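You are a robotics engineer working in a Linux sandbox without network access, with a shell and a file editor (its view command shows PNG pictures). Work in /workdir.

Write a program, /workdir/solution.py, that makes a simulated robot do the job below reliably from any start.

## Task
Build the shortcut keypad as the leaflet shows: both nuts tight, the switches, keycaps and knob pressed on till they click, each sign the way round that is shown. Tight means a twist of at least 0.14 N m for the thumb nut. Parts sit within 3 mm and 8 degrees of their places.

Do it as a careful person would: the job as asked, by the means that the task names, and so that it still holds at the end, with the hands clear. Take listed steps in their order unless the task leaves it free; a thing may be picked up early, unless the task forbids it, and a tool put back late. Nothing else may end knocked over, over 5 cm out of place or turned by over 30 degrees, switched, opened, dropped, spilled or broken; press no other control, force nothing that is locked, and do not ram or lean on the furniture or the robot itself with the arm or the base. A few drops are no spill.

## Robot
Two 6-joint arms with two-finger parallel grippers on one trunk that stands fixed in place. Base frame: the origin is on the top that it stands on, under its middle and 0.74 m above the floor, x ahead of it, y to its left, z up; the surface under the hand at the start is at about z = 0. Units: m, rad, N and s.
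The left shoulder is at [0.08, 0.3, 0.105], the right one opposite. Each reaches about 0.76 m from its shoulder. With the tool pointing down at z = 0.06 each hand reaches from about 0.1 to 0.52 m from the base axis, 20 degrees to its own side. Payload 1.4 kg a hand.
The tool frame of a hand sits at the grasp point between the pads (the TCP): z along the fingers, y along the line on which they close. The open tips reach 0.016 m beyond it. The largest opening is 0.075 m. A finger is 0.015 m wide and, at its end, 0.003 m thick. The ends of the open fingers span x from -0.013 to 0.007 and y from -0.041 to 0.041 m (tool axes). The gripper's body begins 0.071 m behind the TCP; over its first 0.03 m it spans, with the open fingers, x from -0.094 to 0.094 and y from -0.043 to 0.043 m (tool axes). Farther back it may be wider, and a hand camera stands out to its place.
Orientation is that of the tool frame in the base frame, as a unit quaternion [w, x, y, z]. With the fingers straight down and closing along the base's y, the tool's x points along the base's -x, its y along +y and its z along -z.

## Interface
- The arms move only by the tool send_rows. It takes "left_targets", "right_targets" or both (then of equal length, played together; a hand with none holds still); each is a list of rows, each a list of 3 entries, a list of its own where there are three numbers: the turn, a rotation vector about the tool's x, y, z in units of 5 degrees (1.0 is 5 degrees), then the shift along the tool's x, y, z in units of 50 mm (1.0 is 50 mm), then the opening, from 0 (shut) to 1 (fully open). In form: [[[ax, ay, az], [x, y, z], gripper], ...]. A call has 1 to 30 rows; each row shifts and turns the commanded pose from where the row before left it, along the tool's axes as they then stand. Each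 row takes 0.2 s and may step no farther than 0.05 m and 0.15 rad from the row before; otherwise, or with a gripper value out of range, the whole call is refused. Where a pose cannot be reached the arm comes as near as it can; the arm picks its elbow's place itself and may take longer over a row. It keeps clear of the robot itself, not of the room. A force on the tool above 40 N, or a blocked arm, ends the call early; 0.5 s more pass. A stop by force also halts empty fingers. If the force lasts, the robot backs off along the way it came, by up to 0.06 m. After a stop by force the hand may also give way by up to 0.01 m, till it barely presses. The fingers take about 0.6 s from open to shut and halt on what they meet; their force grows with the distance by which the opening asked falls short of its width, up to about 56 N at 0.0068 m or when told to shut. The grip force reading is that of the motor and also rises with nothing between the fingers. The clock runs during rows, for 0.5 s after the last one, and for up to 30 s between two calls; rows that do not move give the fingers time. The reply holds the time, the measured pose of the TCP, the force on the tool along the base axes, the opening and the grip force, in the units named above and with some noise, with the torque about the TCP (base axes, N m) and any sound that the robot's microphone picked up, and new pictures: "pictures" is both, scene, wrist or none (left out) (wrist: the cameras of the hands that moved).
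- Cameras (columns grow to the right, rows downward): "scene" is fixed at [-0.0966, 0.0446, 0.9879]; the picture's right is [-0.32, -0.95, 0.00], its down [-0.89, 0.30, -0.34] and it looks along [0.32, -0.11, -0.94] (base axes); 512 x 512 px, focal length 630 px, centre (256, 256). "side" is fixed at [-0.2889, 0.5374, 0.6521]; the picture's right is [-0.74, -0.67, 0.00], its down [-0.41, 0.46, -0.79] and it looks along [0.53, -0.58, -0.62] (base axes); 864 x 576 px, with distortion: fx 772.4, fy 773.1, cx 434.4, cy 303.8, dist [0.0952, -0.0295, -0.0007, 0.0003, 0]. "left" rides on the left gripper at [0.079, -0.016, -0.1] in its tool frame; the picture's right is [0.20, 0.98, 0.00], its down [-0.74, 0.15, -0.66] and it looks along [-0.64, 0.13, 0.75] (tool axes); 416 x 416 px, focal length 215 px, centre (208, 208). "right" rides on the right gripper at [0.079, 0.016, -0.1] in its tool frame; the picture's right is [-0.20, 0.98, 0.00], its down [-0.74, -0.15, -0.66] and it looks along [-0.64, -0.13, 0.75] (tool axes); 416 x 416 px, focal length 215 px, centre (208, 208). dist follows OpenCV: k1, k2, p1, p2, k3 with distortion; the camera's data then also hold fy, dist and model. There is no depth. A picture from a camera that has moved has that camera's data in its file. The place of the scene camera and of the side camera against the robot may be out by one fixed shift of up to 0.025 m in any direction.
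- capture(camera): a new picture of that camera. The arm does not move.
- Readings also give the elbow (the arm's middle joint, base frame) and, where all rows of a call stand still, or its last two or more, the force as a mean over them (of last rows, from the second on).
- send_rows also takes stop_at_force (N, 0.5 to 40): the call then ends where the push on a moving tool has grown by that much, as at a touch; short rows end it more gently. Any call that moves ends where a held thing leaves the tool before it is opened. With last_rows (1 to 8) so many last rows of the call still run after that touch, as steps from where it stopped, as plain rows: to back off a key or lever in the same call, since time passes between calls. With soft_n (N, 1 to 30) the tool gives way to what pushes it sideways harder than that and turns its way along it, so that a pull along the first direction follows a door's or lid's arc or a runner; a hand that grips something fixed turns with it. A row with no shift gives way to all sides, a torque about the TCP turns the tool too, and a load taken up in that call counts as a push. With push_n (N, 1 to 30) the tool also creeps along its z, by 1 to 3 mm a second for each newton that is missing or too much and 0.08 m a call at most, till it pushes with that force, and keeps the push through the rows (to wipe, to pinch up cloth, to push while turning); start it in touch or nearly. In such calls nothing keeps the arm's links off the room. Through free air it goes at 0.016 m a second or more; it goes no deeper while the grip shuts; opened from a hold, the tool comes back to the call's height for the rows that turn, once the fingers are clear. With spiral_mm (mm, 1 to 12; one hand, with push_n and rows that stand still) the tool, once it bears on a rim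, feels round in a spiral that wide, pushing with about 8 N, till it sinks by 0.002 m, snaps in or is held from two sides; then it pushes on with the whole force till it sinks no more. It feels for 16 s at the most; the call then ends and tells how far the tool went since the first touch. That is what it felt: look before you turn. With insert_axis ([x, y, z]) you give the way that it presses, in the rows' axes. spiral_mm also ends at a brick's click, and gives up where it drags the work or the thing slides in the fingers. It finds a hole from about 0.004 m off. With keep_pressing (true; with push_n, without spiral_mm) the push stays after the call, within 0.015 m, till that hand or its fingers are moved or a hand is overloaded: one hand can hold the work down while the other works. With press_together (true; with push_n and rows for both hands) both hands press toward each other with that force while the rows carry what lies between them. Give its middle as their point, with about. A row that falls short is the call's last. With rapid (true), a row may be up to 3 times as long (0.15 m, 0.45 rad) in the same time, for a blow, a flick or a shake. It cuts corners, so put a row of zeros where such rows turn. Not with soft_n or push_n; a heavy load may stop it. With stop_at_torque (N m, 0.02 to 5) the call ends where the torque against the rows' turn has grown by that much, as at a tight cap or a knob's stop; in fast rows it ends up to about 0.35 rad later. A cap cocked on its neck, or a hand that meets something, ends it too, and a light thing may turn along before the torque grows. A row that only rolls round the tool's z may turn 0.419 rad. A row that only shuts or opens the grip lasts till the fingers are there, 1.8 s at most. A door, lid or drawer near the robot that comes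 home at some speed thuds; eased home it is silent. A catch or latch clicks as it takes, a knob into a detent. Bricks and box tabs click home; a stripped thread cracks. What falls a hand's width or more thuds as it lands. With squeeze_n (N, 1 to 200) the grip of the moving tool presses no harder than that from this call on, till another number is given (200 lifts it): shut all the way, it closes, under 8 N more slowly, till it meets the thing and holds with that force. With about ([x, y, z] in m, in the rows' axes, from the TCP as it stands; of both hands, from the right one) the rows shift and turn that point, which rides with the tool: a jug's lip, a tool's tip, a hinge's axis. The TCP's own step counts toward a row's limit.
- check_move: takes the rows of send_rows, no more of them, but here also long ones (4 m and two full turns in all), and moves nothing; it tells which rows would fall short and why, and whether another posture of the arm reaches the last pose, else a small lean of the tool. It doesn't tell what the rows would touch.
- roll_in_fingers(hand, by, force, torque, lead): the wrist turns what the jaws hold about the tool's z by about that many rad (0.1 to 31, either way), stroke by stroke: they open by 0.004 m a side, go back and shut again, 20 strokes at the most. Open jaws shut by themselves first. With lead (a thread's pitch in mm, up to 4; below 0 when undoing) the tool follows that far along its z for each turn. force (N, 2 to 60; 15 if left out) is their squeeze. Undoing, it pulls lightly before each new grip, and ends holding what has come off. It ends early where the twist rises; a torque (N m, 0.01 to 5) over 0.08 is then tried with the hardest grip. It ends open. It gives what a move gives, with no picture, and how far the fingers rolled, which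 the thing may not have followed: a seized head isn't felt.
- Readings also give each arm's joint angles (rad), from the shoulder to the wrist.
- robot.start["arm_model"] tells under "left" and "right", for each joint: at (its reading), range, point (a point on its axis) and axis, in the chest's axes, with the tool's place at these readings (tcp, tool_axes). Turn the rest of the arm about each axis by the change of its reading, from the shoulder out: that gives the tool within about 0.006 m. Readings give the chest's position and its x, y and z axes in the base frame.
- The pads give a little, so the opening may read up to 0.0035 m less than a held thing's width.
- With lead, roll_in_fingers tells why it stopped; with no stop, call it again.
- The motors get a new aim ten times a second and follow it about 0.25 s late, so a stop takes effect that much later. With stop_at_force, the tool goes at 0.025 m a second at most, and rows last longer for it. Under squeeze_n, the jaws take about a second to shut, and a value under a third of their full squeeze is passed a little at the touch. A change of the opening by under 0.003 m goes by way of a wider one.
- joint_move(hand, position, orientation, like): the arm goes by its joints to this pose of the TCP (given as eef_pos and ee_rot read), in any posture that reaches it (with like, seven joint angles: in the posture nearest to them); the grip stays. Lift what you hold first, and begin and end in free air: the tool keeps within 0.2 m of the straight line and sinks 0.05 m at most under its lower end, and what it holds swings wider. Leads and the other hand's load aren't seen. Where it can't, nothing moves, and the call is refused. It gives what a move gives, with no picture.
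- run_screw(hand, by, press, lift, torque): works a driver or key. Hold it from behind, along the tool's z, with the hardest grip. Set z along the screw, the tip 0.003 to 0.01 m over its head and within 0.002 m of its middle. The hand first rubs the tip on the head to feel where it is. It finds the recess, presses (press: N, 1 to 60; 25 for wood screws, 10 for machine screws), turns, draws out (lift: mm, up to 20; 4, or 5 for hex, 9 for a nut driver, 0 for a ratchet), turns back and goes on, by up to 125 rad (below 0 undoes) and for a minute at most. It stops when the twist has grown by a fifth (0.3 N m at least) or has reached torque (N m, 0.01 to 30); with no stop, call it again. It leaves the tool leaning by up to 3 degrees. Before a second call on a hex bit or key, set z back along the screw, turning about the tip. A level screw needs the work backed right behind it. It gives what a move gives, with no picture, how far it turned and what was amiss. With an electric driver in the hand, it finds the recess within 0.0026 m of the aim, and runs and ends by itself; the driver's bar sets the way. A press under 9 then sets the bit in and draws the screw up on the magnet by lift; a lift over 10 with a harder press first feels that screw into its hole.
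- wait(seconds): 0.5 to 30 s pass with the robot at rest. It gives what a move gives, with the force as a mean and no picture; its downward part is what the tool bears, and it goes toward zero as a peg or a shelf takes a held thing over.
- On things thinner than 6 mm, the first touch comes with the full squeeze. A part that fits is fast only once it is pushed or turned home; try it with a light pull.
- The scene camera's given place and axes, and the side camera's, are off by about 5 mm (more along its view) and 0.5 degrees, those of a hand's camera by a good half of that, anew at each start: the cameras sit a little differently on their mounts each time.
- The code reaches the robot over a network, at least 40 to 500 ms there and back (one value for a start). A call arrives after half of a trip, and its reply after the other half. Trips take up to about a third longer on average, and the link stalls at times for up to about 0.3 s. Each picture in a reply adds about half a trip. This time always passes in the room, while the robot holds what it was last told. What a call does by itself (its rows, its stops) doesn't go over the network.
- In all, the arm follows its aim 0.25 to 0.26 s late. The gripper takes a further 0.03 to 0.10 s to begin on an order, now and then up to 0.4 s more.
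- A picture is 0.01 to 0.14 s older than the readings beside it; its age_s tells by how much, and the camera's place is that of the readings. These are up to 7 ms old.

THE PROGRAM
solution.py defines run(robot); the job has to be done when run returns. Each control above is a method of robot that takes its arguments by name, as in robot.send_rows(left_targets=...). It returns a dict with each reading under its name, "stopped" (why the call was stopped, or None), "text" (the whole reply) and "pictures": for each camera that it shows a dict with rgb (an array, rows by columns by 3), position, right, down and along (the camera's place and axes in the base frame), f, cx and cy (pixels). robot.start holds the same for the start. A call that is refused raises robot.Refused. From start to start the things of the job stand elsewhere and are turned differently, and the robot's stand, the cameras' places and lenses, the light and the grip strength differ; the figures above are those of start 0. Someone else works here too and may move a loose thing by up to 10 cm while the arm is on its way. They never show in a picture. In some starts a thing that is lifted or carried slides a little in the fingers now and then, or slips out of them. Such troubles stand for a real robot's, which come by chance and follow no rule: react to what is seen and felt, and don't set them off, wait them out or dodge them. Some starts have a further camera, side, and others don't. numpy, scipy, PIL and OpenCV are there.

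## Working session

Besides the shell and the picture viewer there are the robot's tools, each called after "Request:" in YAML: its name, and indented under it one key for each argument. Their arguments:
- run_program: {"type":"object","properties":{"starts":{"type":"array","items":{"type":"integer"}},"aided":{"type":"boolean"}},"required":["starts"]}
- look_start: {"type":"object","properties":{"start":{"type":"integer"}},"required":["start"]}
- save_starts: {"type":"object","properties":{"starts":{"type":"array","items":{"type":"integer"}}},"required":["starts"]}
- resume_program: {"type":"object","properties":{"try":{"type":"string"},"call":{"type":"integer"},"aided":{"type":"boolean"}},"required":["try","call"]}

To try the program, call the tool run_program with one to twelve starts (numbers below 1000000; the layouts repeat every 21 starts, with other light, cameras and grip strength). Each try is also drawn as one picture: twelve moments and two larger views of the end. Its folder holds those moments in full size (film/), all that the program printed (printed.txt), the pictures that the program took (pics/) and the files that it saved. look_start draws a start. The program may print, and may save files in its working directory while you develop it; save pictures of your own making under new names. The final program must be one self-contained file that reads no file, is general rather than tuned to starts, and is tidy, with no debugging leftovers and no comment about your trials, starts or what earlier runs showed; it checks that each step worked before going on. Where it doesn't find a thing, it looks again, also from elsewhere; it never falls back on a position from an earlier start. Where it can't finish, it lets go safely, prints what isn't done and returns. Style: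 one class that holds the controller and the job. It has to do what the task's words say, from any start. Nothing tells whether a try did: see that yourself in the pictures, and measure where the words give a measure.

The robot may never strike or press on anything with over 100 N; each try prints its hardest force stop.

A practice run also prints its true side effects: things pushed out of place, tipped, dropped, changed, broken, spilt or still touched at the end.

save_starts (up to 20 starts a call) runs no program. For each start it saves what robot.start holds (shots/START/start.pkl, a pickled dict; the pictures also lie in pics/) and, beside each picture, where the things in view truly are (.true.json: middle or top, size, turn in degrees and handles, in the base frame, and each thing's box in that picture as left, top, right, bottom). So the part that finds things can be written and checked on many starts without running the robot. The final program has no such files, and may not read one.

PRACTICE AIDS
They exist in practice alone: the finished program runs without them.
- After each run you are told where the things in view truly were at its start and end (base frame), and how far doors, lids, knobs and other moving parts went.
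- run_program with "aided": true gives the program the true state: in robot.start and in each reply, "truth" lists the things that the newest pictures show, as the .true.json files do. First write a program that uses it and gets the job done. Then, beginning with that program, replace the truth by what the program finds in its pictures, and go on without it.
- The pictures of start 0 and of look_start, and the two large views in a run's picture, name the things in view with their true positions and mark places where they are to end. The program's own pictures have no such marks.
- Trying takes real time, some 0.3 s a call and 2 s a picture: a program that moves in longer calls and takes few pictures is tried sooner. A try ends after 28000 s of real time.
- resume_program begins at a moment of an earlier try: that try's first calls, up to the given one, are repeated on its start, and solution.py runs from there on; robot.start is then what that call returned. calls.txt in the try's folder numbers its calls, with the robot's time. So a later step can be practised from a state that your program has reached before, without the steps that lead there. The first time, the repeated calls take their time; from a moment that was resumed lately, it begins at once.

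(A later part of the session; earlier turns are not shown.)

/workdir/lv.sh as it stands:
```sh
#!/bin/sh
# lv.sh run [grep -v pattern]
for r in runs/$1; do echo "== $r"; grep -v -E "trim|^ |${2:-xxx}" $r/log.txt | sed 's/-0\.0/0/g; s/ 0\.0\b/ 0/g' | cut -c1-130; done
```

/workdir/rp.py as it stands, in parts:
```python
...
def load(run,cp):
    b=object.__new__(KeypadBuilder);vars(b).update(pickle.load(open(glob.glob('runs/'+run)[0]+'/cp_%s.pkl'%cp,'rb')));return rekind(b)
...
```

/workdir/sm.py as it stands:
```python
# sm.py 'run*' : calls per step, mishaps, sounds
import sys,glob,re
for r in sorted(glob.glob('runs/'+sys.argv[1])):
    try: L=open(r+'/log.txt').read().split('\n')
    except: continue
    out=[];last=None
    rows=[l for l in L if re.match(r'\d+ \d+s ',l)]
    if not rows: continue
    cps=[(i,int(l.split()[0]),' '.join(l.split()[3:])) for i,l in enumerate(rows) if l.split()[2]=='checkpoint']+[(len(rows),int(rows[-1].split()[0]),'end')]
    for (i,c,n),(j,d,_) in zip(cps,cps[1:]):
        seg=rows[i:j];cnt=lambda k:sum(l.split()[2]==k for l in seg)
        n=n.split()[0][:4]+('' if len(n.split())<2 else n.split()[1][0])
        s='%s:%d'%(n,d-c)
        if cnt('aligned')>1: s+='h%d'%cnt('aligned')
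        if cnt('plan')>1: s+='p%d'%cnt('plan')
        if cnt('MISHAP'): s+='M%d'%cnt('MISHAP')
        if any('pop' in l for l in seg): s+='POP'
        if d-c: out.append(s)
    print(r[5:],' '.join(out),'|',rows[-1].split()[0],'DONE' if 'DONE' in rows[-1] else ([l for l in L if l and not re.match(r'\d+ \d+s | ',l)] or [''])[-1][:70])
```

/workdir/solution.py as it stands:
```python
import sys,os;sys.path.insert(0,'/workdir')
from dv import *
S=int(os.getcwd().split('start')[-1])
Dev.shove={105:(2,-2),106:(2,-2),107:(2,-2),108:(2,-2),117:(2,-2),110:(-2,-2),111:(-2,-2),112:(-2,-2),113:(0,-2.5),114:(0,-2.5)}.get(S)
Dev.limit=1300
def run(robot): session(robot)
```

Request:
run_program:
  starts: [105,106,107,108,110,111,112,113,114,115,117,124]
  aided: true

```text
start 105: the program ran to its end; ended at 1841 s after 1303 calls; force stops 0; side effects: none; picture: runs/058_start105/film.png
truly, at the start (base frame, m): keypad base middle [0.202, -0.019, 0.019], turned -92.0 degrees; circuit board middle [0.297, -0.05, 0.019], turned -90.0 degrees; switch plate middle [0.371, -0.051, 0.012], turned -85.0 degrees; thumb nut middle [0.233, 0.14, 0.007], turned -83.0 degrees; thumb nut middle [0.014, 0.071, 0.007], turned 162.0 degrees; red key switch middle [0.007, 0.189, 0.008], turned -52.0 degrees; blue key switch middle [0.358, 0.239, 0.008], turned 14.0 degrees; yellow key switch middle [0.068, 0.091, 0.008], turned -13.0 degrees; green key switch middle [0.037, 0.137, 0.008], turned -5.0 degrees; brown key switch middle [0.084, 0.023, 0.008], turned -74.0 degrees; teal keycap middle [0.093, -0.043, 0.006], turned 22.0 degrees; orange keycap middle [0.052, -0.096, 0.006], turned -179.0 degrees; purple keycap middle [0.203, -0.235, 0.006], turned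 2.0 degrees; pink keycap middle [0.155, -0.318, 0.006], turned 169.0 degrees; cream keycap middle [0.202, -0.295, 0.006], turned 50.0 degrees; knurled knob middle [0.401, -0.263, 0.009], turned 60.0 degrees
truly, at the end (base frame, m): keypad base middle [0.199, -0.018, 0.019], turned -92.0 degrees; circuit board middle [0.206, -0.018, 0.027], turned -92.0 degrees; switch plate middle [0.206, -0.018, 0.023], turned -92.0 degrees; thumb nut middle [0.203, -0.113, 0.032], turned -122.0 degrees; thumb nut middle [0.21, 0.077, 0.032], turned 137.0 degrees; red key switch middle [0.209, 0.042, 0.028], turned -92.0 degrees; blue key switch middle [0.208, 0.018, 0.027], turned -2.0 degrees; yellow key switch middle [0.207, -0.006, 0.028], turned -92.0 degrees; green key switch middle [0.206, -0.03, 0.028], turned 88.0 degrees; brown key switch middle [0.205, -0.054, 0.028], turned -93.0 degrees; teal keycap middle [0.209, 0.042, 0.037], turned -92.0 degrees; orange keycap middle [0.208, 0.018, 0.037], turned -92.0 degrees; purple keycap middle [0.203, -0.235, 0.006], turned 2.0 degrees; pink keycap middle [0.155, -0.318, 0.006], turned 169.0 degrees; cream keycap middle [0.202, -0.295, 0.006], turned 50.0 degrees; knurled knob middle [0.401, -0.263, 0.009], turned 60.0 degrees
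Trying again: the left arm was stopped: stopped in row 6 (left hand): the held thing left the tool; the commanded pose is now the measured one
Trying again: the left arm was stopped: stopped in row 6 (left hand): the held thing left the tool; the commanded pose is now the measured one
Trying again: the left arm was stopped: stopped in row 8 (left hand): the held thing left the tool; the commanded pose is now the measured one
Trying again: the left arm was stopped: stopped in row 8 (left hand): the held thing left the tool; the commanded pose is now the measured one
Trying again: the left arm was stopped: stopped in row 8 (left hand): the held thing left the tool; the commanded pose is now the measured one
Trying again: the fingers missed the red switch
Trying again: the fingers missed the red switch
Trying again: the orange keycap does not sit in its place
cpu 152

start 106: the program ran to its end; ended at 1934 s after 1283 calls; force stops 0; side effects: none; picture: runs/058_start106/film.png
truly, at the start (base frame, m): keypad base middle [0.118, -0.071, 0.019], turned 93.0 degrees; circuit board middle [0.346, -0.059, 0.019], turned -87.0 degrees; switch plate middle [0.435, -0.059, 0.012], turned -91.0 degrees; thumb nut middle [0.439, 0.083, 0.007], turned -23.0 degrees; thumb nut middle [0.153, 0.262, 0.007], turned 134.0 degrees; red key switch middle [0.228, 0.185, 0.008], turned -138.0 degrees; blue key switch middle [0.187, -0.191, 0.008], turned -149.0 degrees; yellow key switch middle [0.242, -0.004, 0.008], turned 76.0 degrees; green key switch middle [0.333, 0.195, 0.008], turned -159.0 degrees; brown key switch middle [0.384, 0.224, 0.008], turned 126.0 degrees; teal keycap middle [0.031, -0.102, 0.006], turned 130.0 degrees; orange keycap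 middle [0.441, -0.281, 0.006], turned 76.0 degrees; purple keycap middle [0.195, -0.046, 0.006], turned 128.0 degrees; pink keycap middle [0.242, -0.353, 0.006], turned 48.0 degrees; cream keycap middle [0.286, -0.296, 0.006], turned -52.0 degrees; knurled knob middle [0.227, -0.131, 0.009], turned 48.0 degrees
truly, at the end (base frame, m): keypad base middle [0.117, -0.069, 0.019], turned 93.0 degrees; circuit board middle [0.111, -0.069, 0.027], turned 93.0 degrees; switch plate middle [0.111, -0.069, 0.023], turned -87.0 degrees; thumb nut middle [0.115, -0.165, 0.032], turned 44.0 degrees; thumb nut middle [0.106, 0.025, 0.032], turned 40.0 degrees; red key switch middle [0.113, -0.13, 0.027], turned 3.0 degrees; blue key switch middle [0.112, -0.105, 0.028], turned -177.0 degrees; yellow key switch middle [0.111, -0.081, 0.028], turned 93.0 degrees; green key switch middle [0.11, -0.057, 0.028], turned -177.0 degrees; brown key switch middle [0.109, -0.033, 0.028], turned 92.0 degrees; teal keycap middle [0.113, -0.13, 0.037], turned 93.0 degrees; orange keycap middle [0.441, -0.281, 0.006], turned 76.0 degrees; purple keycap middle [0.195, -0.046, 0.006], turned 128.0 degrees; pink keycap middle [0.242, -0.353, 0.006], turned 48.0 degrees; cream keycap middle [0.286, -0.296, 0.006], turned -52.0 degrees; knurled knob middle [0.227, -0.131, 0.009], turned 48.0 degrees
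Trying again: the green switch does not sit in its place
Trying again: the teal keycap slipped out of the fingers
Trying again: the teal keycap does not sit in its place
Trying again: the fingers do not come down beside the teal keycap
Trying again: the fingers do not come down beside the teal keycap
Stopped: the teal keycap could not be fitted
Not done: teal keycap, orange keycap, purple keycap, pink keycap, cream keycap, knob
cpu 206

start 107: the program ran to its end; ended at 1859 s after 1304 calls; force stops 0; side effects: none; picture: runs/058_start107/film.png
truly, at the start (base frame, m): keypad base middle [0.234, -0.091, 0.019], turned -98.0 degrees; circuit board middle [0.354, -0.097, 0.019], turned -87.0 degrees; switch plate middle [0.45, -0.099, 0.012], turned -83.0 degrees; thumb nut middle [0.293, 0.19, 0.007], turned 117.0 degrees; thumb nut middle [0.172, 0.1, 0.007], turned -40.0 degrees; red key switch middle [0.343, 0.067, 0.008], turned 141.0 degrees; blue key switch middle [0.152, -0.017, 0.008], turned 84.0 degrees; yellow key switch middle [0.224, 0.099, 0.008], turned 83.0 degrees; green key switch middle [0.44, 0.115, 0.008], turned 96.0 degrees; brown key switch middle [0.329, 0.243, 0.008], turned 48.0 degrees; teal keycap middle [0.147, -0.178, 0.006], turned 31.0 degrees; orange keycap middle [0.207, -0.33, 0.006], turned 109.0 degrees; purple keycap middle [0.094, -0.134, 0.006], turned 49.0 degrees; pink keycap middle [0.428, -0.251, 0.006], turned 31.0 degrees; cream keycap middle [0.338, -0.415, 0.006], turned -48.0 degrees; knurled knob middle [0.3, -0.303, 0.009], turned -97.0 degrees
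truly, at the end (base frame, m): keypad base middle [0.233, -0.091, 0.019], turned -99.0 degrees; circuit board middle [0.24, -0.092, 0.027], turned -99.0 degrees; switch plate middle [0.24, -0.092, 0.023], turned -99.0 degrees; thumb nut middle [0.225, -0.186, 0.032], turned 73.0 degrees; thumb nut middle [0.256, 0.001, 0.032], turned -85.0 degrees; red key switch middle [0.25, -0.033, 0.028], turned 171.0 degrees; blue key switch middle [0.246, -0.057, 0.027], turned 81.0 degrees; yellow key switch middle [0.242, -0.08, 0.028], turned 171.0 degrees; green key switch middle [0.238, -0.104, 0.028], turned 81.0 degrees; brown key switch middle [0.234, -0.128, 0.028], turned 81.0 degrees; teal keycap middle [0.25, -0.033, 0.037], turned -99.0 degrees; orange keycap middle [0.246, -0.057, 0.037], turned -99.0 degrees; purple keycap middle [0.094, -0.134, 0.006], turned 49.0 degrees; pink keycap middle [0.428, -0.251, 0.006], turned 31.0 degrees; cream keycap middle [0.338, -0.415, 0.006], turned -48.0 degrees; knurled knob middle [0.3, -0.303, 0.009], turned -97.0 degrees
Trying again: the board slipped out of the fingers
Trying again: the orange keycap does not sit in its place
cpu 248

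start 108: the program ran to its end; ended at 1203 s after 763 calls; force stops 0; side effects: none; picture: runs/058_start108/film.png
truly, at the start (base frame, m): keypad base middle [0.215, -0.013, 0.019], turned -87.0 degrees; circuit board middle [0.343, 0.266, 0.009], turned 151.0 degrees; switch plate middle [0.399, -0.056, 0.012], turned -88.0 degrees; thumb nut middle [0.297, 0.13, 0.007], turned -127.0 degrees; thumb nut middle [0.247, 0.15, 0.007], turned -113.0 degrees; red key switch middle [0.347, 0.103, 0.008], turned 162.0 degrees; blue key switch middle [0.14, -0.02, 0.008], turned 60.0 degrees; yellow key switch middle [-0.004, 0.209, 0.008], turned -40.0 degrees; green key switch middle [0.285, 0.035, 0.008], turned -79.0 degrees; brown key switch middle [0.158, 0.153, 0.008], turned 165.0 degrees; teal keycap middle [0.36, -0.271, 0.006], turned -172.0 degrees; orange keycap middle [0.285, 0.07, 0.006], turned 109.0 degrees; purple keycap middle [0.121, -0.098, 0.006], turned 162.0 degrees; pink keycap middle [0.04, -0.077, 0.006], turned 85.0 degrees; cream keycap middle [0.248, -0.26, 0.006], turned -138.0 degrees; knurled knob middle [0.15, -0.26, 0.009], turned 16.0 degrees
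truly, at the end (base frame, m): keypad base middle [0.215, -0.012, 0.019], turned -87.0 degrees; circuit board middle [0.236, -0.012, 0.025], turned -95.0 degrees; switch plate middle [0.222, -0.012, 0.024], turned -87.0 degrees; thumb nut middle [0.227, -0.107, 0.036], turned -35.0 degrees; thumb nut middle [0.216, 0.083, 0.029], turned 148.0 degrees; red key switch middle [0.347, 0.103, 0.008], turned 162.0 degrees; blue key switch middle [0.14, -0.02, 0.008], turned 60.0 degrees; yellow key switch middle [0.221, 0.0, 0.028], turned -86.0 degrees; green key switch middle [0.285, 0.035, 0.008], turned -79.0 degrees; brown key switch middle [0.158, 0.153, 0.008], turned 165.0 degrees; teal keycap middle [0.36, -0.271, 0.006], turned -172.0 degrees; orange keycap middle [0.285, 0.07, 0.006], turned 109.0 degrees; purple keycap middle [0.121, -0.098, 0.006], turned 162.0 degrees; pink keycap middle [0.04, -0.077, 0.006], turned 85.0 degrees; cream keycap middle [0.248, -0.26, 0.006], turned -138.0 degrees; knurled knob middle [0.15, -0.26, 0.009], turned 16.0 degrees
Trying again: the yellow switch does not sit in its place
Trying again: the fingers missed the yellow switch
Trying again: the fingers missed the yellow switch
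Stopped: the yellow switch could not be fitted
Not done: yellow switch, blue switch, red switch, green switch, brown switch, teal keycap, orange keycap, purple keycap, pink keycap, cream keycap, knob
cpu 141

start 110: the program ran to its end; ended at 1355 s after 891 calls; force stops 0; side effects: none; picture: runs/058_start110/film.png
truly, at the start (base frame, m): keypad base middle [0.226, 0.323, 0.019], turned -85.0 degrees; circuit board middle [0.166, 0.101, 0.009], turned -148.0 degrees; switch plate middle [0.44, 0.339, 0.012], turned -89.0 degrees; thumb nut middle [0.312, 0.394, 0.007], turned -63.0 degrees; thumb nut middle [0.329, 0.445, 0.007], turned 32.0 degrees; red key switch middle [0.363, 0.407, 0.008], turned 175.0 degrees; blue key switch middle [0.269, 0.542, 0.008], turned 44.0 degrees; yellow key switch middle [0.028, 0.488, 0.008], turned 165.0 degrees; green key switch middle [0.416, 0.571, 0.008], turned -122.0 degrees; brown key switch middle [0.143, 0.243, 0.008], turned 34.0 degrees; teal keycap middle [0.381, 0.151, 0.006], turned -118.0 degrees; orange keycap middle [0.413, 0.023, 0.006], turned 80.0 degrees; purple keycap middle [0.302, 0.027, 0.006], turned -105.0 degrees; pink keycap middle [0.11, 0.376, 0.006], turned 3.0 degrees; cream keycap middle [0.435, 0.146, 0.006], turned -101.0 degrees; knurled knob middle [0.336, 0.145, 0.009], turned -81.0 degrees
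truly, at the end (base frame, m): keypad base middle [0.225, 0.323, 0.019], turned -84.0 degrees; circuit board middle [0.232, 0.324, 0.027], turned -84.0 degrees; switch plate middle [0.232, 0.324, 0.023], turned -84.0 degrees; thumb nut middle [0.241, 0.23, 0.032], turned -96.0 degrees; thumb nut middle [0.222, 0.418, 0.032], turned 2.0 degrees; red key switch middle [0.226, 0.384, 0.027], turned -174.0 degrees; blue key switch middle [0.228, 0.36, 0.028], turned 6.0 degrees; yellow key switch middle [0.23, 0.336, 0.028], turned 97.0 degrees; green key switch middle [0.233, 0.313, 0.028], turned -174.0 degrees; brown key switch middle [0.235, 0.289, 0.028], turned 96.0 degrees; teal keycap middle [0.226, 0.384, 0.037], turned -83.0 degrees; orange keycap middle [0.413, 0.023, 0.006], turned 80.0 degrees; purple keycap middle [0.302, 0.027, 0.006], turned -105.0 degrees; pink keycap middle [0.11, 0.376, 0.006], turned 3.0 degrees; cream keycap middle [0.435, 0.146, 0.006], turned -101.0 degrees; knurled knob middle [0.336, 0.145, 0.009], turned -81.0 degrees
Trying again: the teal keycap does not sit in its place
Stopped: the teal keycap is nowhere to be seen
Not done: teal keycap, orange keycap, purple keycap, pink keycap, cream keycap, knob
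cpu 134

start 111: the program ran to its end; ended at 1065 s after 752 calls; force stops 1, the hardest at 41 N; side effects: none; picture: runs/058_start111/film.png
truly, at the start (base frame, m): keypad base middle [0.263, -0.046, 0.019], turned -93.0 degrees; circuit board middle [0.347, 0.0, 0.019], turned -90.0 degrees; switch plate middle [0.42, 0.008, 0.012], turned -87.0 degrees; thumb nut middle [0.12, 0.158, 0.007], turned 100.0 degrees; thumb nut middle [0.134, 0.327, 0.007], turned 157.0 degrees; red key switch middle [0.296, 0.275, 0.008], turned -45.0 degrees; blue key switch middle [0.35, 0.2, 0.008], turned -9.0 degrees; yellow key switch middle [0.171, 0.258, 0.008], turned -158.0 degrees; green key switch middle [0.338, 0.135, 0.008], turned 4.0 degrees; brown key switch middle [0.147, 0.081, 0.008], turned 124.0 degrees; teal keycap middle [0.099, -0.16, 0.006], turned -95.0 degrees; orange keycap middle [0.155, -0.298, 0.006], turned -67.0 degrees; purple keycap middle [0.289, 0.137, 0.006], turned -104.0 degrees; pink keycap middle [0.059, -0.102, 0.006], turned -94.0 degrees; cream keycap middle [0.139, -0.062, 0.006], turned -23.0 degrees; knurled knob middle [0.242, -0.22, 0.009], turned -172.0 degrees
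truly, at the end (base frame, m): keypad base middle [0.264, -0.046, 0.019], turned -94.0 degrees; circuit board middle [0.271, -0.046, 0.027], turned -93.0 degrees; switch plate middle [0.271, -0.046, 0.023], turned -93.0 degrees; thumb nut middle [0.277, 0.049, 0.032], turned 63.0 degrees; thumb nut middle [0.117, 0.322, 0.007], turned -67.0 degrees; red key switch middle [0.296, 0.275, 0.008], turned -45.0 degrees; blue key switch middle [0.35, 0.2, 0.008], turned -9.0 degrees; yellow key switch middle [0.171, 0.258, 0.008], turned -158.0 degrees; green key switch middle [0.338, 0.135, 0.008], turned 4.0 degrees; brown key switch middle [0.147, 0.081, 0.008], turned 124.0 degrees; teal keycap middle [0.099, -0.16, 0.006], turned -95.0 degrees; orange keycap middle [0.155, -0.298, 0.006], turned -67.0 degrees; purple keycap middle [0.289, 0.137, 0.006], turned -104.0 degrees; pink keycap middle [0.059, -0.102, 0.006], turned -94.0 degrees; cream keycap middle [0.139, -0.062, 0.006], turned -23.0 degrees; knurled knob middle [0.242, -0.22, 0.009], turned -172.0 degrees
Trying again: the fingers do not come down beside the second nut
Trying again: the fingers do not come down beside the second nut
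Trying again: the fingers missed the second nut
Trying again: the left arm was stopped: stopped in row 4 (left hand): the force on the tool passed its limit at 41 N (the readings are from after the stop); the commanded pose is now the measured one
Trying again: the fingers do not come down beside the second nut
Trying again: the fingers missed the second nut
Trying again: the fingers do not come down beside the second nut
Trying again: the robot refused a move: row 1 steps farther than a row can; nothing moved
Stopped: the second nut could not be fitted
The hands are not clear: the robot refused a move: row 1 steps farther than a row can; nothing moved
Not done: second nut, yellow switch, blue switch, red switch, green switch, brown switch, teal keycap, orange keycap, purple keycap, pink keycap, cream keycap, knob
cpu 204

start 112: the program ran to its end; ended at 1513 s after 1141 calls; force stops 0; side effects: none; picture: runs/058_start112/film.png
truly, at the start (base frame, m): keypad base middle [0.248, 0.164, 0.019], turned -88.0 degrees; circuit board middle [0.362, 0.27, 0.018], turned 74.0 degrees; switch plate middle [0.424, 0.194, 0.012], turned -97.0 degrees; thumb nut middle [0.11, 0.218, 0.007], turned -30.0 degrees; thumb nut middle [0.165, 0.267, 0.007], turned -56.0 degrees; red key switch middle [0.158, 0.127, 0.008], turned 171.0 degrees; blue key switch middle [0.222, 0.328, 0.008], turned -24.0 degrees; yellow key switch middle [0.398, 0.485, 0.008], turned 75.0 degrees; green key switch middle [0.451, 0.34, 0.008], turned -58.0 degrees; brown key switch middle [0.183, 0.445, 0.008], turned -142.0 degrees; teal keycap middle [0.317, 0.036, 0.006], turned 131.0 degrees; orange keycap middle [0.249, 0.0, 0.006], turned 75.0 degrees;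 purple keycap middle [0.401, -0.021, 0.006], turned -180.0 degrees; pink keycap middle [0.221, -0.098, 0.006], turned 108.0 degrees; cream keycap middle [0.046, 0.159, 0.006], turned -148.0 degrees; knurled knob middle [0.119, -0.013, 0.009], turned 148.0 degrees
truly, at the end (base frame, m): keypad base middle [0.249, 0.164, 0.019], turned -89.0 degrees; circuit board middle [0.256, 0.164, 0.027], turned -89.0 degrees; switch plate middle [0.256, 0.164, 0.023], turned -88.0 degrees; thumb nut middle [0.254, 0.259, 0.032], turned -9.0 degrees; thumb nut middle [0.258, 0.069, 0.032], turned -80.0 degrees; red key switch middle [0.254, 0.224, 0.027], turned -88.0 degrees; blue key switch middle [0.255, 0.2, 0.028], turned 2.0 degrees; yellow key switch middle [0.256, 0.176, 0.028], turned 2.0 degrees; green key switch middle [0.256, 0.152, 0.028], turned -88.0 degrees; brown key switch middle [0.257, 0.128, 0.028], turned -179.0 degrees; teal keycap middle [0.254, 0.224, 0.037], turned -88.0 degrees; orange keycap middle [0.249, 0.0, 0.006], turned 75.0 degrees; purple keycap middle [0.401, -0.021, 0.006], turned -180.0 degrees; pink keycap middle [0.221, -0.098, 0.006], turned 108.0 degrees; cream keycap middle [0.046, 0.159, 0.006], turned -148.0 degrees; knurled knob middle [0.119, -0.013, 0.009], turned 148.0 degrees
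Trying again: the teal keycap does not sit in its place
Stopped: the teal keycap is nowhere to be seen
Not done: teal keycap, orange keycap, purple keycap, pink keycap, cream keycap, knob
cpu 163

start 113: the program ran to its end; ended at 680 s after 537 calls; force stops 0; side effects: none; picture: runs/058_start113/film.png
truly, at the start (base frame, m): keypad base middle [0.245, -0.097, 0.019], turned -88.0 degrees; circuit board middle [0.347, -0.05, 0.019], turned -90.0 degrees; switch plate middle [0.444, -0.081, 0.012], turned -91.0 degrees; thumb nut middle [0.156, -0.057, 0.007], turned -140.0 degrees; thumb nut middle [0.171, 0.258, 0.007], turned -149.0 degrees; red key switch middle [0.336, 0.105, 0.008], turned 78.0 degrees; blue key switch middle [0.416, 0.086, 0.008], turned 12.0 degrees; yellow key switch middle [0.044, 0.104, 0.008], turned 140.0 degrees; green key switch middle [0.457, 0.051, 0.008], turned 83.0 degrees; brown key switch middle [0.306, 0.195, 0.008], turned 145.0 degrees; teal keycap middle [0.415, -0.248, 0.006], turned -149.0 degrees; orange keycap middle [0.226, -0.363, 0.006], turned 136.0 degrees; purple keycap middle [0.317, -0.233, 0.006], turned 66.0 degrees; pink keycap middle [0.149, -0.106, 0.006], turned -177.0 degrees; cream keycap middle [0.37, -0.318, 0.006], turned 175.0 degrees; knurled knob middle [0.249, -0.278, 0.009], turned 130.0 degrees
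truly, at the end (base frame, m): keypad base middle [0.245, -0.097, 0.019], turned -88.0 degrees; circuit board middle [0.252, -0.097, 0.027], turned -88.0 degrees; switch plate middle [0.251, -0.096, 0.023], turned -88.0 degrees; thumb nut middle [0.248, -0.002, 0.032], turned -174.0 degrees; thumb nut middle [0.134, 0.215, 0.007], turned 84.0 degrees; red key switch middle [0.336, 0.105, 0.008], turned 78.0 degrees; blue key switch middle [0.416, 0.086, 0.008], turned 12.0 degrees; yellow key switch middle [0.044, 0.104, 0.008], turned 140.0 degrees; green key switch middle [0.457, 0.051, 0.008], turned 83.0 degrees; brown key switch middle [0.306, 0.195, 0.008], turned 145.0 degrees; teal keycap middle [0.415, -0.248, 0.006], turned -149.0 degrees; orange keycap middle [0.226, -0.363, 0.006], turned 136.0 degrees; purple keycap middle [0.317, -0.233, 0.006], turned 66.0 degrees; pink keycap middle [0.149, -0.106, 0.006], turned -177.0 degrees; cream keycap middle [0.37, -0.318, 0.006], turned 175.0 degrees; knurled knob middle [0.249, -0.278, 0.009], turned 130.0 degrees
Trying again: the second nut slipped out of the fingers
Stopped: the second nut could not be fitted
Not done: second nut, yellow switch, blue switch, red switch, green switch, brown switch, teal keycap, orange keycap, purple keycap, pink keycap, cream keycap, knob
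cpu 145

start 114: the program ran to its end; ended at 1750 s after 1043 calls; force stops 0; side effects: none; picture: runs/058_start114/film.png
truly, at the start (base frame, m): keypad base middle [0.239, -0.114, 0.019], turned -91.0 degrees; circuit board middle [0.366, 0.194, 0.009], turned 88.0 degrees; switch plate middle [0.436, -0.097, 0.012], turned -99.0 degrees; thumb nut middle [0.271, 0.144, 0.007], turned 61.0 degrees; thumb nut middle [0.21, 0.037, 0.007], turned 147.0 degrees; red key switch middle [0.13, 0.013, 0.008], turned -80.0 degrees; blue key switch middle [0.282, 0.034, 0.008], turned 146.0 degrees; yellow key switch middle [0.132, -0.058, 0.008], turned -81.0 degrees; green key switch middle [0.196, 0.185, 0.008], turned 50.0 degrees; brown key switch middle [0.152, 0.129, 0.008], turned 8.0 degrees; teal keycap middle [0.388, -0.314, 0.006], turned -107.0 degrees; orange keycap middle [0.15, -0.184, 0.006], turned -102.0 degrees; purple keycap middle [0.172, -0.233, 0.006], turned -76.0 degrees; pink keycap middle [0.166, -0.32, 0.006], turned 54.0 degrees; cream keycap middle [0.295, -0.338, 0.006], turned 145.0 degrees; knurled knob middle [0.338, -0.175, 0.009], turned -53.0 degrees
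truly, at the end (base frame, m): keypad base middle [0.238, -0.114, 0.019], turned -91.0 degrees; circuit board middle [0.245, -0.114, 0.027], turned -91.0 degrees; switch plate middle [0.245, -0.114, 0.023], turned -91.0 degrees; thumb nut middle [0.243, -0.209, 0.032], turned 18.0 degrees; thumb nut middle [0.248, -0.019, 0.032], turned 116.0 degrees; red key switch middle [0.246, -0.054, 0.028], turned -91.0 degrees; blue key switch middle [0.246, -0.078, 0.028], turned 178.0 degrees; yellow key switch middle [0.245, -0.102, 0.027], turned -91.0 degrees; green key switch middle [0.245, -0.126, 0.028], turned 179.0 degrees; brown key switch middle [0.244, -0.15, 0.028], turned -92.0 degrees; teal keycap middle [0.246, -0.054, 0.037], turned -92.0 degrees; orange keycap middle [0.246, -0.078, 0.037], turned -92.0 degrees; purple keycap middle [0.245, -0.102, 0.037], turned -92.0 degrees; pink keycap middle [0.166, -0.32, 0.006], turned 54.0 degrees; cream keycap middle [0.295, -0.338, 0.006], turned 145.0 degrees; knurled knob middle [0.338, -0.175, 0.009], turned -53.0 degrees
Trying again: the purple keycap does not sit in its place
Stopped: the purple keycap is nowhere to be seen
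Not done: purple keycap, pink keycap, cream keycap, knob
cpu 165

start 115: the program ran to its end; ended at 1290 s after 870 calls; force stops 0; side effects: none; picture: runs/058_start115/film.png
truly, at the start (base frame, m): keypad base middle [0.246, 0.096, 0.019], turned -91.0 degrees; circuit board middle [0.38, 0.178, 0.017], turned 73.0 degrees; switch plate middle [0.429, 0.093, 0.012], turned -93.0 degrees; thumb nut middle [0.239, 0.367, 0.007], turned -111.0 degrees; thumb nut middle [0.116, 0.243, 0.007], turned 99.0 degrees; red key switch middle [0.231, 0.43, 0.008], turned -119.0 degrees; blue key switch middle [0.3, 0.349, 0.008], turned 20.0 degrees; yellow key switch middle [0.219, 0.242, 0.008], turned 117.0 degrees; green key switch middle [0.151, 0.341, 0.008], turned 16.0 degrees; brown key switch middle [0.27, 0.307, 0.008], turned -2.0 degrees; teal keycap middle [0.195, -0.076, 0.006], turned 63.0 degrees; orange keycap middle [0.23, -0.237, 0.006], turned -108.0 degrees; purple keycap middle [0.078, -0.132, 0.006], turned -36.0 degrees; pink keycap middle [0.321, -0.15, 0.006], turned 155.0 degrees; cream keycap middle [0.277, -0.095, 0.006], turned 152.0 degrees; knurled knob middle [0.351, -0.073, 0.009], turned 125.0 degrees
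truly, at the end (base frame, m): keypad base middle [0.245, 0.095, 0.019], turned -91.0 degrees; circuit board middle [0.252, 0.095, 0.027], turned -91.0 degrees; switch plate middle [0.252, 0.095, 0.023], turned -91.0 degrees; thumb nut middle [0.254, 0.19, 0.032], turned -145.0 degrees; thumb nut middle [0.251, 0.0, 0.032], turned -2.0 degrees; red key switch middle [0.253, 0.155, 0.028], turned 179.0 degrees; blue key switch middle [0.253, 0.131, 0.028], turned -1.0 degrees; yellow key switch middle [0.253, 0.107, 0.028], turned -1.0 degrees; green key switch middle [0.137, 0.339, 0.008], turned 24.0 degrees; brown key switch middle [0.27, 0.307, 0.008], turned -2.0 degrees; teal keycap middle [0.195, -0.076, 0.006], turned 63.0 degrees; orange keycap middle [0.23, -0.237, 0.006], turned -108.0 degrees; purple keycap middle [0.078, -0.132, 0.006], turned -36.0 degrees; pink keycap middle [0.321, -0.15, 0.006], turned 155.0 degrees; cream keycap middle [0.277, -0.095, 0.006], turned 152.0 degrees; knurled knob middle [0.351, -0.073, 0.009], turned 125.0 degrees
Trying again: the fingers missed the second nut
Trying again: the second nut slipped out of the fingers
Trying again: the fingers missed the yellow switch
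Trying again: the fingers missed the green switch
Trying again: the fingers missed the green switch
Trying again: the fingers missed the green switch
Trying again: the fingers do not come down beside the green switch
Trying again: the fingers do not come down beside the green switch
Stopped: the green switch could not be fitted
Not done: green switch, brown switch, teal keycap, orange keycap, purple keycap, pink keycap, cream keycap, knob
cpu 194

start 117: the program ran to its end; ended at 1654 s after 1109 calls; force stops 0; side effects: none; picture: runs/058_start117/film.png
truly, at the start (base frame, m): keypad base middle [0.266, 0.108, 0.019], turned -88.0 degrees; circuit board middle [0.35, 0.091, 0.019], turned -93.0 degrees; switch plate middle [0.427, 0.1, 0.012], turned -90.0 degrees; thumb nut middle [0.27, 0.317, 0.007], turned 86.0 degrees; thumb nut middle [0.172, 0.367, 0.007], turned -2.0 degrees; red key switch middle [0.192, 0.245, 0.008], turned 68.0 degrees; blue key switch middle [0.414, 0.313, 0.008], turned -66.0 degrees; yellow key switch middle [0.274, 0.262, 0.008], turned 55.0 degrees; green key switch middle [0.325, 0.375, 0.008], turned -124.0 degrees; brown key switch middle [0.368, 0.376, 0.008], turned 18.0 degrees; teal keycap middle [0.161, 0.078, 0.006], turned -172.0 degrees; orange keycap middle [0.143, 0.145, 0.006], turned 105.0 degrees; purple keycap middle [0.332, -0.051, 0.006], turned 90.0 degrees; pink keycap middle [0.104, 0.096, 0.006], turned -47.0 degrees; cream keycap middle [0.068, -0.136, 0.006], turned 161.0 degrees; knurled knob middle [0.149, -0.084, 0.009], turned 171.0 degrees
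truly, at the end (base frame, m): keypad base middle [0.266, 0.108, 0.019], turned -88.0 degrees; circuit board middle [0.272, 0.108, 0.027], turned -88.0 degrees; switch plate middle [0.272, 0.108, 0.023], turned -88.0 degrees; thumb nut middle [0.27, 0.203, 0.032], turned 56.0 degrees; red key switch middle [0.271, 0.168, 0.028], turned 91.0 degrees; blue key switch middle [0.271, 0.144, 0.028], turned -88.0 degrees; yellow key switch middle [0.272, 0.12, 0.027], turned 91.0 degrees; green key switch middle [0.273, 0.096, 0.028], turned -179.0 degrees; brown key switch middle [0.273, 0.072, 0.028], turned 1.0 degrees; teal keycap middle [0.271, 0.168, 0.037], turned -88.0 degrees; orange keycap middle [0.271, 0.144, 0.037], turned -88.0 degrees; purple keycap middle [0.272, 0.12, 0.037], turned -88.0 degrees; pink keycap middle [0.104, 0.096, 0.006], turned -47.0 degrees; cream keycap middle [0.068, -0.136, 0.006], turned 161.0 degrees; knurled knob middle [0.149, -0.084, 0.009], turned 171.0 degrees; brass nut middle [0.225, -0.405, 0.007], turned -90.0 degrees
Trying again: the left arm was stopped: stopped in row 1 (left hand): the held thing left the tool; the commanded pose is now the measured one
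Trying again: the fingers missed the red switch
Trying again: the left arm was stopped: stopped in row 1 (left hand): the held thing left the tool; the commanded pose is now the measured one
Trying again: the fingers missed the red switch
Trying again: the purple keycap does not sit in its place
Stopped: the purple keycap is nowhere to be seen
Not done: purple keycap, pink keycap, cream keycap, knob
cpu 185

start 124: the program ran to its end; ended at 1430 s after 1051 calls; force stops 1, the hardest at 40 N; side effects: none; picture: runs/058_start124/film.png
truly, at the start (base frame, m): keypad base middle [0.238, -0.069, 0.019], turned -91.0 degrees; circuit board middle [0.383, -0.226, 0.015], turned 131.0 degrees; switch plate middle [0.453, -0.126, 0.012], turned -84.0 degrees; thumb nut middle [0.346, -0.093, 0.007], turned -158.0 degrees; thumb nut middle [0.1, 0.03, 0.007], turned 75.0 degrees; red key switch middle [0.389, 0.02, 0.008], turned -174.0 degrees; blue key switch middle [0.146, 0.138, 0.008], turned 93.0 degrees; yellow key switch middle [0.266, 0.188, 0.008], turned 3.0 degrees; green key switch middle [0.345, 0.138, 0.008], turned -83.0 degrees; brown key switch middle [0.484, 0.08, 0.008], turned -172.0 degrees; teal keycap middle [0.268, -0.308, 0.006], turned 100.0 degrees; orange keycap middle [0.14, -0.306, 0.006], turned -122.0 degrees; purple keycap middle [0.089, -0.122, 0.006], turned -67.0 degrees; pink keycap middle [0.239, -0.238, 0.006], turned 54.0 degrees; cream keycap middle [0.154, -0.115, 0.006], turned -146.0 degrees; knurled knob middle [0.285, 0.131, 0.009], turned -142.0 degrees
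truly, at the end (base frame, m): keypad base middle [0.237, -0.069, 0.019], turned -91.0 degrees; circuit board middle [0.244, -0.069, 0.027], turned -91.0 degrees; switch plate middle [0.244, -0.07, 0.023], turned -91.0 degrees; thumb nut middle [0.246, 0.025, 0.032], turned 166.0 degrees; thumb nut middle [0.242, -0.165, 0.032], turned 37.0 degrees; red key switch middle [0.245, -0.009, 0.028], turned 89.0 degrees; blue key switch middle [0.245, -0.033, 0.028], turned 0.0 degrees; yellow key switch middle [0.244, -0.057, 0.028], turned -1.0 degrees; green key switch middle [0.244, -0.081, 0.028], turned 180.0 degrees; brown key switch middle [0.244, -0.105, 0.028], turned -1.0 degrees; teal keycap middle [0.245, -0.009, 0.037], turned -91.0 degrees; orange keycap middle [0.11, -0.311, 0.006], turned -126.0 degrees; purple keycap middle [0.089, -0.122, 0.006], turned -67.0 degrees; pink keycap middle [0.239, -0.238, 0.006], turned 54.0 degrees; cream keycap middle [0.154, -0.115, 0.006], turned -146.0 degrees; knurled knob middle [0.285, 0.131, 0.009], turned -142.0 degrees
Trying again: the fingers missed the plate
Trying again: the fingers missed the orange keycap
Trying again: the right arm was stopped: stopped in row 1 (right hand): the force on the tool passed its limit at 40 N (the readings are from after the stop); the commanded pose is now the measured one
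Trying again: the fingers missed the orange keycap
Stopped: no hand can reach the orange keycap
Not done: orange keycap, purple keycap, pink keycap, cream keycap, knob
cpu 165
```

```bash
cd /workdir; python sm.py '058*' | cut -c1-240; for s in 110; do ./lv.sh 058_start$s 'stroke|load|keypad|descend|bear|studs|before|gap' | sed -n '/checkpoint yellow/,$p'; done
```

```text
058_start105 boar:33 plat:31 firsn:135p2 secon:103 yells:553p2M5POP blues:45 reds:117p3M2 grees:49h2 brows:32 tealk:35 orank:136h4M1POP | 1299 
058_start106 boar:35 plat:33 firsn:187 secon:187h3 yells:60p2 blues:45 reds:47 grees:183h3p5M1 brows:63h2 tealk:413h2p16M4POP | 1283 
058_start107 boar:126h5p3M1 plat:31 firsn:118 secon:132p2 yells:115POP blues:40 reds:45 grees:57p2 brows:63p3 tealk:41 orank:374p4M1POP | 1172 
058_start108 boar:40 plat:53h2 firsn:204 secon:139h4 yells:297p17M3 | 763 
058_start110 boar:34 plat:34 firsn:116 secon:114 yells:45h2 blues:35 reds:43 grees:54 brows:55p2 tealk:331M1POP | 891 
058_start111 boar:31 plat:32 firsn:131h2 secon:526p13M8 | 750 
058_start112 boar:38h2 plat:28 firsn:276p3 secon:113h2 yells:154POP blues:39 reds:32 grees:51 brows:38 tealk:342M1POP | 1141 
058_start113 boar:133h10 plat:39 firsn:103 secon:232p19M1 | 537 
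058_start114 boar:52p2 plat:28 firsn:105 secon:120h2 yells:116POP blues:48 reds:36 grees:39 brows:41 tealk:33 orank:56p2 purpk:339M1POP | 1043 
058_start115 boar:28 plat:30 firsn:109 secon:227p4M2 yells:68p2M1 blues:36 reds:46 grees:296p15M5 | 870 
058_start117 boar:30 plat:31 firsn:103 secon:104 yells:37 blues:38 reds:174p5M4 grees:41 brows:48 tealk:49p2 orank:65p2 purpk:359p2M1POP | 1109 
058_start124 boar:53h4 plat:60p2M1 firsn:105 secon:108 yells:186h5POP blues:37 reds:133POP grees:93h3 brows:61p2 tealk:46h2 orank:139p3M3 | 1051 
328 568s checkpoint yellow switch
330 568s plan yellow switch True left True 4.7 0.00 2 [227.2 335.7]
338 583s confirm yellow switch 0.40 [0.1 -2.1 -0.1] 0 #31 | z0-16 t0
356 606s aligned [2.4 0.3 5.8 -0.6 -2.8 -0.7] | z29-47 t7
366 620s aligned [4.3 0.1 6.0 0.4 -2.4 -0.3] | z29-49 t11
371 628s eased [-0.4 0 0.5 -0.1 0.2 0.6] tool [0 -0.4] ['snap'] | z20-35 t1
373 630s left ['snap'] | z20-35 t0
373 630s checkpoint blue switch
375 630s plan blue switch True left True 4.2 0.00 2 [225.0 359.4]
382 640s confirm blue switch 0.44 [-1.4 -1.8 0] 0 #39 | z0-16 t0
401 663s aligned [2.2 0.1 4.8 -0.5 -1.8 1.4] | z30-48 t7
406 672s eased [0.0 -1.4 -1.1 0.2 0.8 0.1] tool [-1.4 0] [] | z20-36 t1
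408 674s left ['snap'] | z20-35 t0
408 674s checkpoint red switch
410 674s plan red switch True left True 3.9 0.00 2 [221.7 383.9]
417 684s confirm red switch 0.50 [-1.1 -1.6 -0.2] 0 #45 | z0-16 t0
436 706s aligned [2.1 0.6 5.2 -0.2 -2.0 0.6] | z30-48 t7
441 715s eased [0.4 -0.9 -0.6 0.1 0.6 -0.3] tool [-0.9 0.4] [] | z20-36 t1
443 718s left [] | z20-35 t0
443 718s make_fast 2 3 0
451 727s pressed red switch True 3 ['snap']
451 727s checkpoint green switch
453 727s plan green switch True left True 4.5 0.00 2 [230.1 311.3]
461 743s confirm green switch 0.43 [-1.2 -0.2 -0.2] 0 #52 | z0-16 t0
489 775s aligned [2.0 0.8 4.5 -0.1 -1.3 0.6] | z29-47 t9
494 783s eased [0 0.8 0.4 0 0.3 0.2] tool [-0.8 0] [] | z21-37 t1
496 785s left [] | z21-36 t0
496 785s make_fast 3 4 0
505 801s pressed green switch True 4 ['snap']
505 801s checkpoint brown switch
509 801s plan brown switch True left False 11.3 1.0 4 [360.0 60.0]
512 810s confirm brown switch 0.32 [-2.2 -0.4 -0.1] 0 #58 | z0-16 t0
528 828s plan brown switch True left True 4.3 0.00 2 [232.5 287.8]
535 841s confirm brown switch 0.44 [1.5 -0.4 -0.2] 0 #61 | z0-16 t0
553 863s aligned [0.5 -2.1 6.5 -1.7 0.6 0.5] | z30-48 t7
558 871s eased [0.3 0.7 -0.1 0.4 0 -0.2] tool [-0.3 0.7] ['snap'] | z20-35 t1
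560 874s left ['snap'] | z20-35 t0
560 874s checkpoint teal keycap
562 874s plan teal keycap True left True 2.3 0.00 2 [222.6 382.8]
571 892s confirm teal keycap 0.50 [-1.1 0.7 -0.1] 0 #67 | z0-11 t0
587 912s aligned [-0.3 2.5 5.0 2.6 0.1 0.3] | z40-52 t3
590 916s sunk [-0.4 0.2 -4.0 -0.8 -0.3 0.6] | z31-43 t1
592 918s eased [-0.5 0.5 0 -0.5 -0.1 0.3] tool [0.5 0.5] ['snap', 'pop'] | z31-43 t1
594 921s left ['snap', 'pop'] | z32-43 t0
594 921s make_fast 5 6 0
603 931s pressed teal keycap True 5 ['snap', 'pop']
611 945s pressed brown switch True 5 ['snap', 'pop']
620 960s pressed green switch True 5 ['snap', 'pop']
629 971s pressed blue switch True 5 ['snap', 'pop']
638 981s pressed yellow switch True 5 ['snap', 'pop']
638 981s MISHAP the teal keycap does not sit in its place ['snap', 'pop'] | z32-43 t0 [226.0 384.0]
759 1161s short? ['row 5 (row 5: joint 6 at its end (1 is at the shoulder); short by 0.001 m and 0.052 rad)']
879 1337s short? ['row 5 (row 5: joint 6 at its end (1 is at the shoulder); short by 0.001 m and 0.052 rad)']
889 1348s STUCK the teal keycap is nowhere to be seen
891 1355s FAILED
```

```bash
cd /workdir; cat hs.py; cat > hs2.py <<'EOF'
import pickle,sys,glob
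for d in sorted(glob.glob('runs/'+sys.argv[1])):
    L=pickle.load(open(d+'/log.pkl','rb'));notes={}
    for l in open(d+'/log.txt'):
        w=l.split()
        if len(w)>2 and w[0].isdigit() and w[2] in('checkpoint',): notes[int(w[0])]=' '.join(w[3:])
    out=[]
    for i,(n,k,r) in enumerate(L):
        if i in notes: out.append('|'+notes[i].split()[0][:4]+notes[i].split()[-1][0])
        h=r.get('heard')
        if h: out.append('%d:%s'%(i,h.replace(' ','')[:24]))
    print(d[9:],' '.join(out))
EOF
python hs2.py '058*'
```

```text
import pickle,glob,sys,re
for run in sorted(glob.glob('runs/'+sys.argv[1])):
  L=pickle.load(open(run+'/log.pkl','rb'));last={};out=[]
  cps={int(l.split()[0]):l.split(None,3)[3].strip() for l in open(run+'/log.txt') if 'checkpoint' in l}
  for i,(n,k,r) in enumerate(L):
    if r.get('heard'): out.append('%d %r'%(i,r['heard']))
    for t in r.get('truth') or []:
        if 'key' in t['name'] and 'base' not in t['name'] and .02<t['centre'][2]<.0395:
            v=(t['foot_top_z'],t['tilt'])
            if last.get(t['name'])!=v: out.append('%d %s%s %d-%d t%d'%(i,t['name'][:3],t['name'][-3:],v[0][0]*1e3,v[0][1]*1e3,v[1]));last[t['name']]=v
    if i in cps: out.append('\n  ['+cps[i]+']')
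  print(run,'; '.join(out))
start105 |boarb |platp |firsn |secon |yells 392:snap 394:pop 585:snap 588:pop 687:snap 690:pop 826:snap |blues 926:snap |reds 1044:snap |grees 1092:snap |brows 1124:snap |tealk 1159:snap |orank 1233:snap 1234:pop
start106 |boarb |platp |firsn |secon |yells 529:snap |blues 574:snap |reds 620:snap |grees 804:snap |brows 866:snap |tealk 1051:snap 1052:pop 1168:pop 1169:snap
start107 |boarb |platp |firsn |secon |yells 465:snap 467:pop 504:snap |blues 588:snap |reds 633:snap |grees 690:snap |brows 754:snap |tealk 795:snap |orank 829:snap 831:pop
start108 |boarb |platp |firsn |secon |yells
start110 |boarb |platp |firsn |secon |yells 369:snap |blues 407:snap |reds 448:snap |grees 502:snap |brows 557:snap |tealk 588:snap,pop
start111 |boarb |platp |firsn |secon
start112 |boarb |platp |firsn |secon |yells 528:snap 531:pop 582:snap |blues 675:snap |reds 707:snap |grees 758:snap |brows 795:snap |tealk 834:snap 836:pop
start113 |boarb |platp |firsn |secon
start114 |boarb |platp |firsn |secon |yells 363:snap 365:pop 401:snap |blues 496:snap |reds 532:snap |grees 571:snap |brows 612:snap |tealk 643:snap |orank 699:snap |purpk 734:snap 736:pop
start115 |boarb |platp |firsn |secon |yells 489:snap |blues 524:snap |reds 571:snap |grees
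start117 |boarb |platp |firsn |secon |yells 331:snap |blues 370:snap |reds 544:snap |grees 585:snap |brows 633:snap |tealk 680:snap |orank 746:snap |purpk 805:snap 807:pop
start124 |boarb |platp |firsn |secon |yells 448:snap 451:pop 492:snap |blues 576:snap |reds 618:snap 621:pop 663:snap |grees 802:snap |brows 863:snap |tealk 908:snap |orank
```

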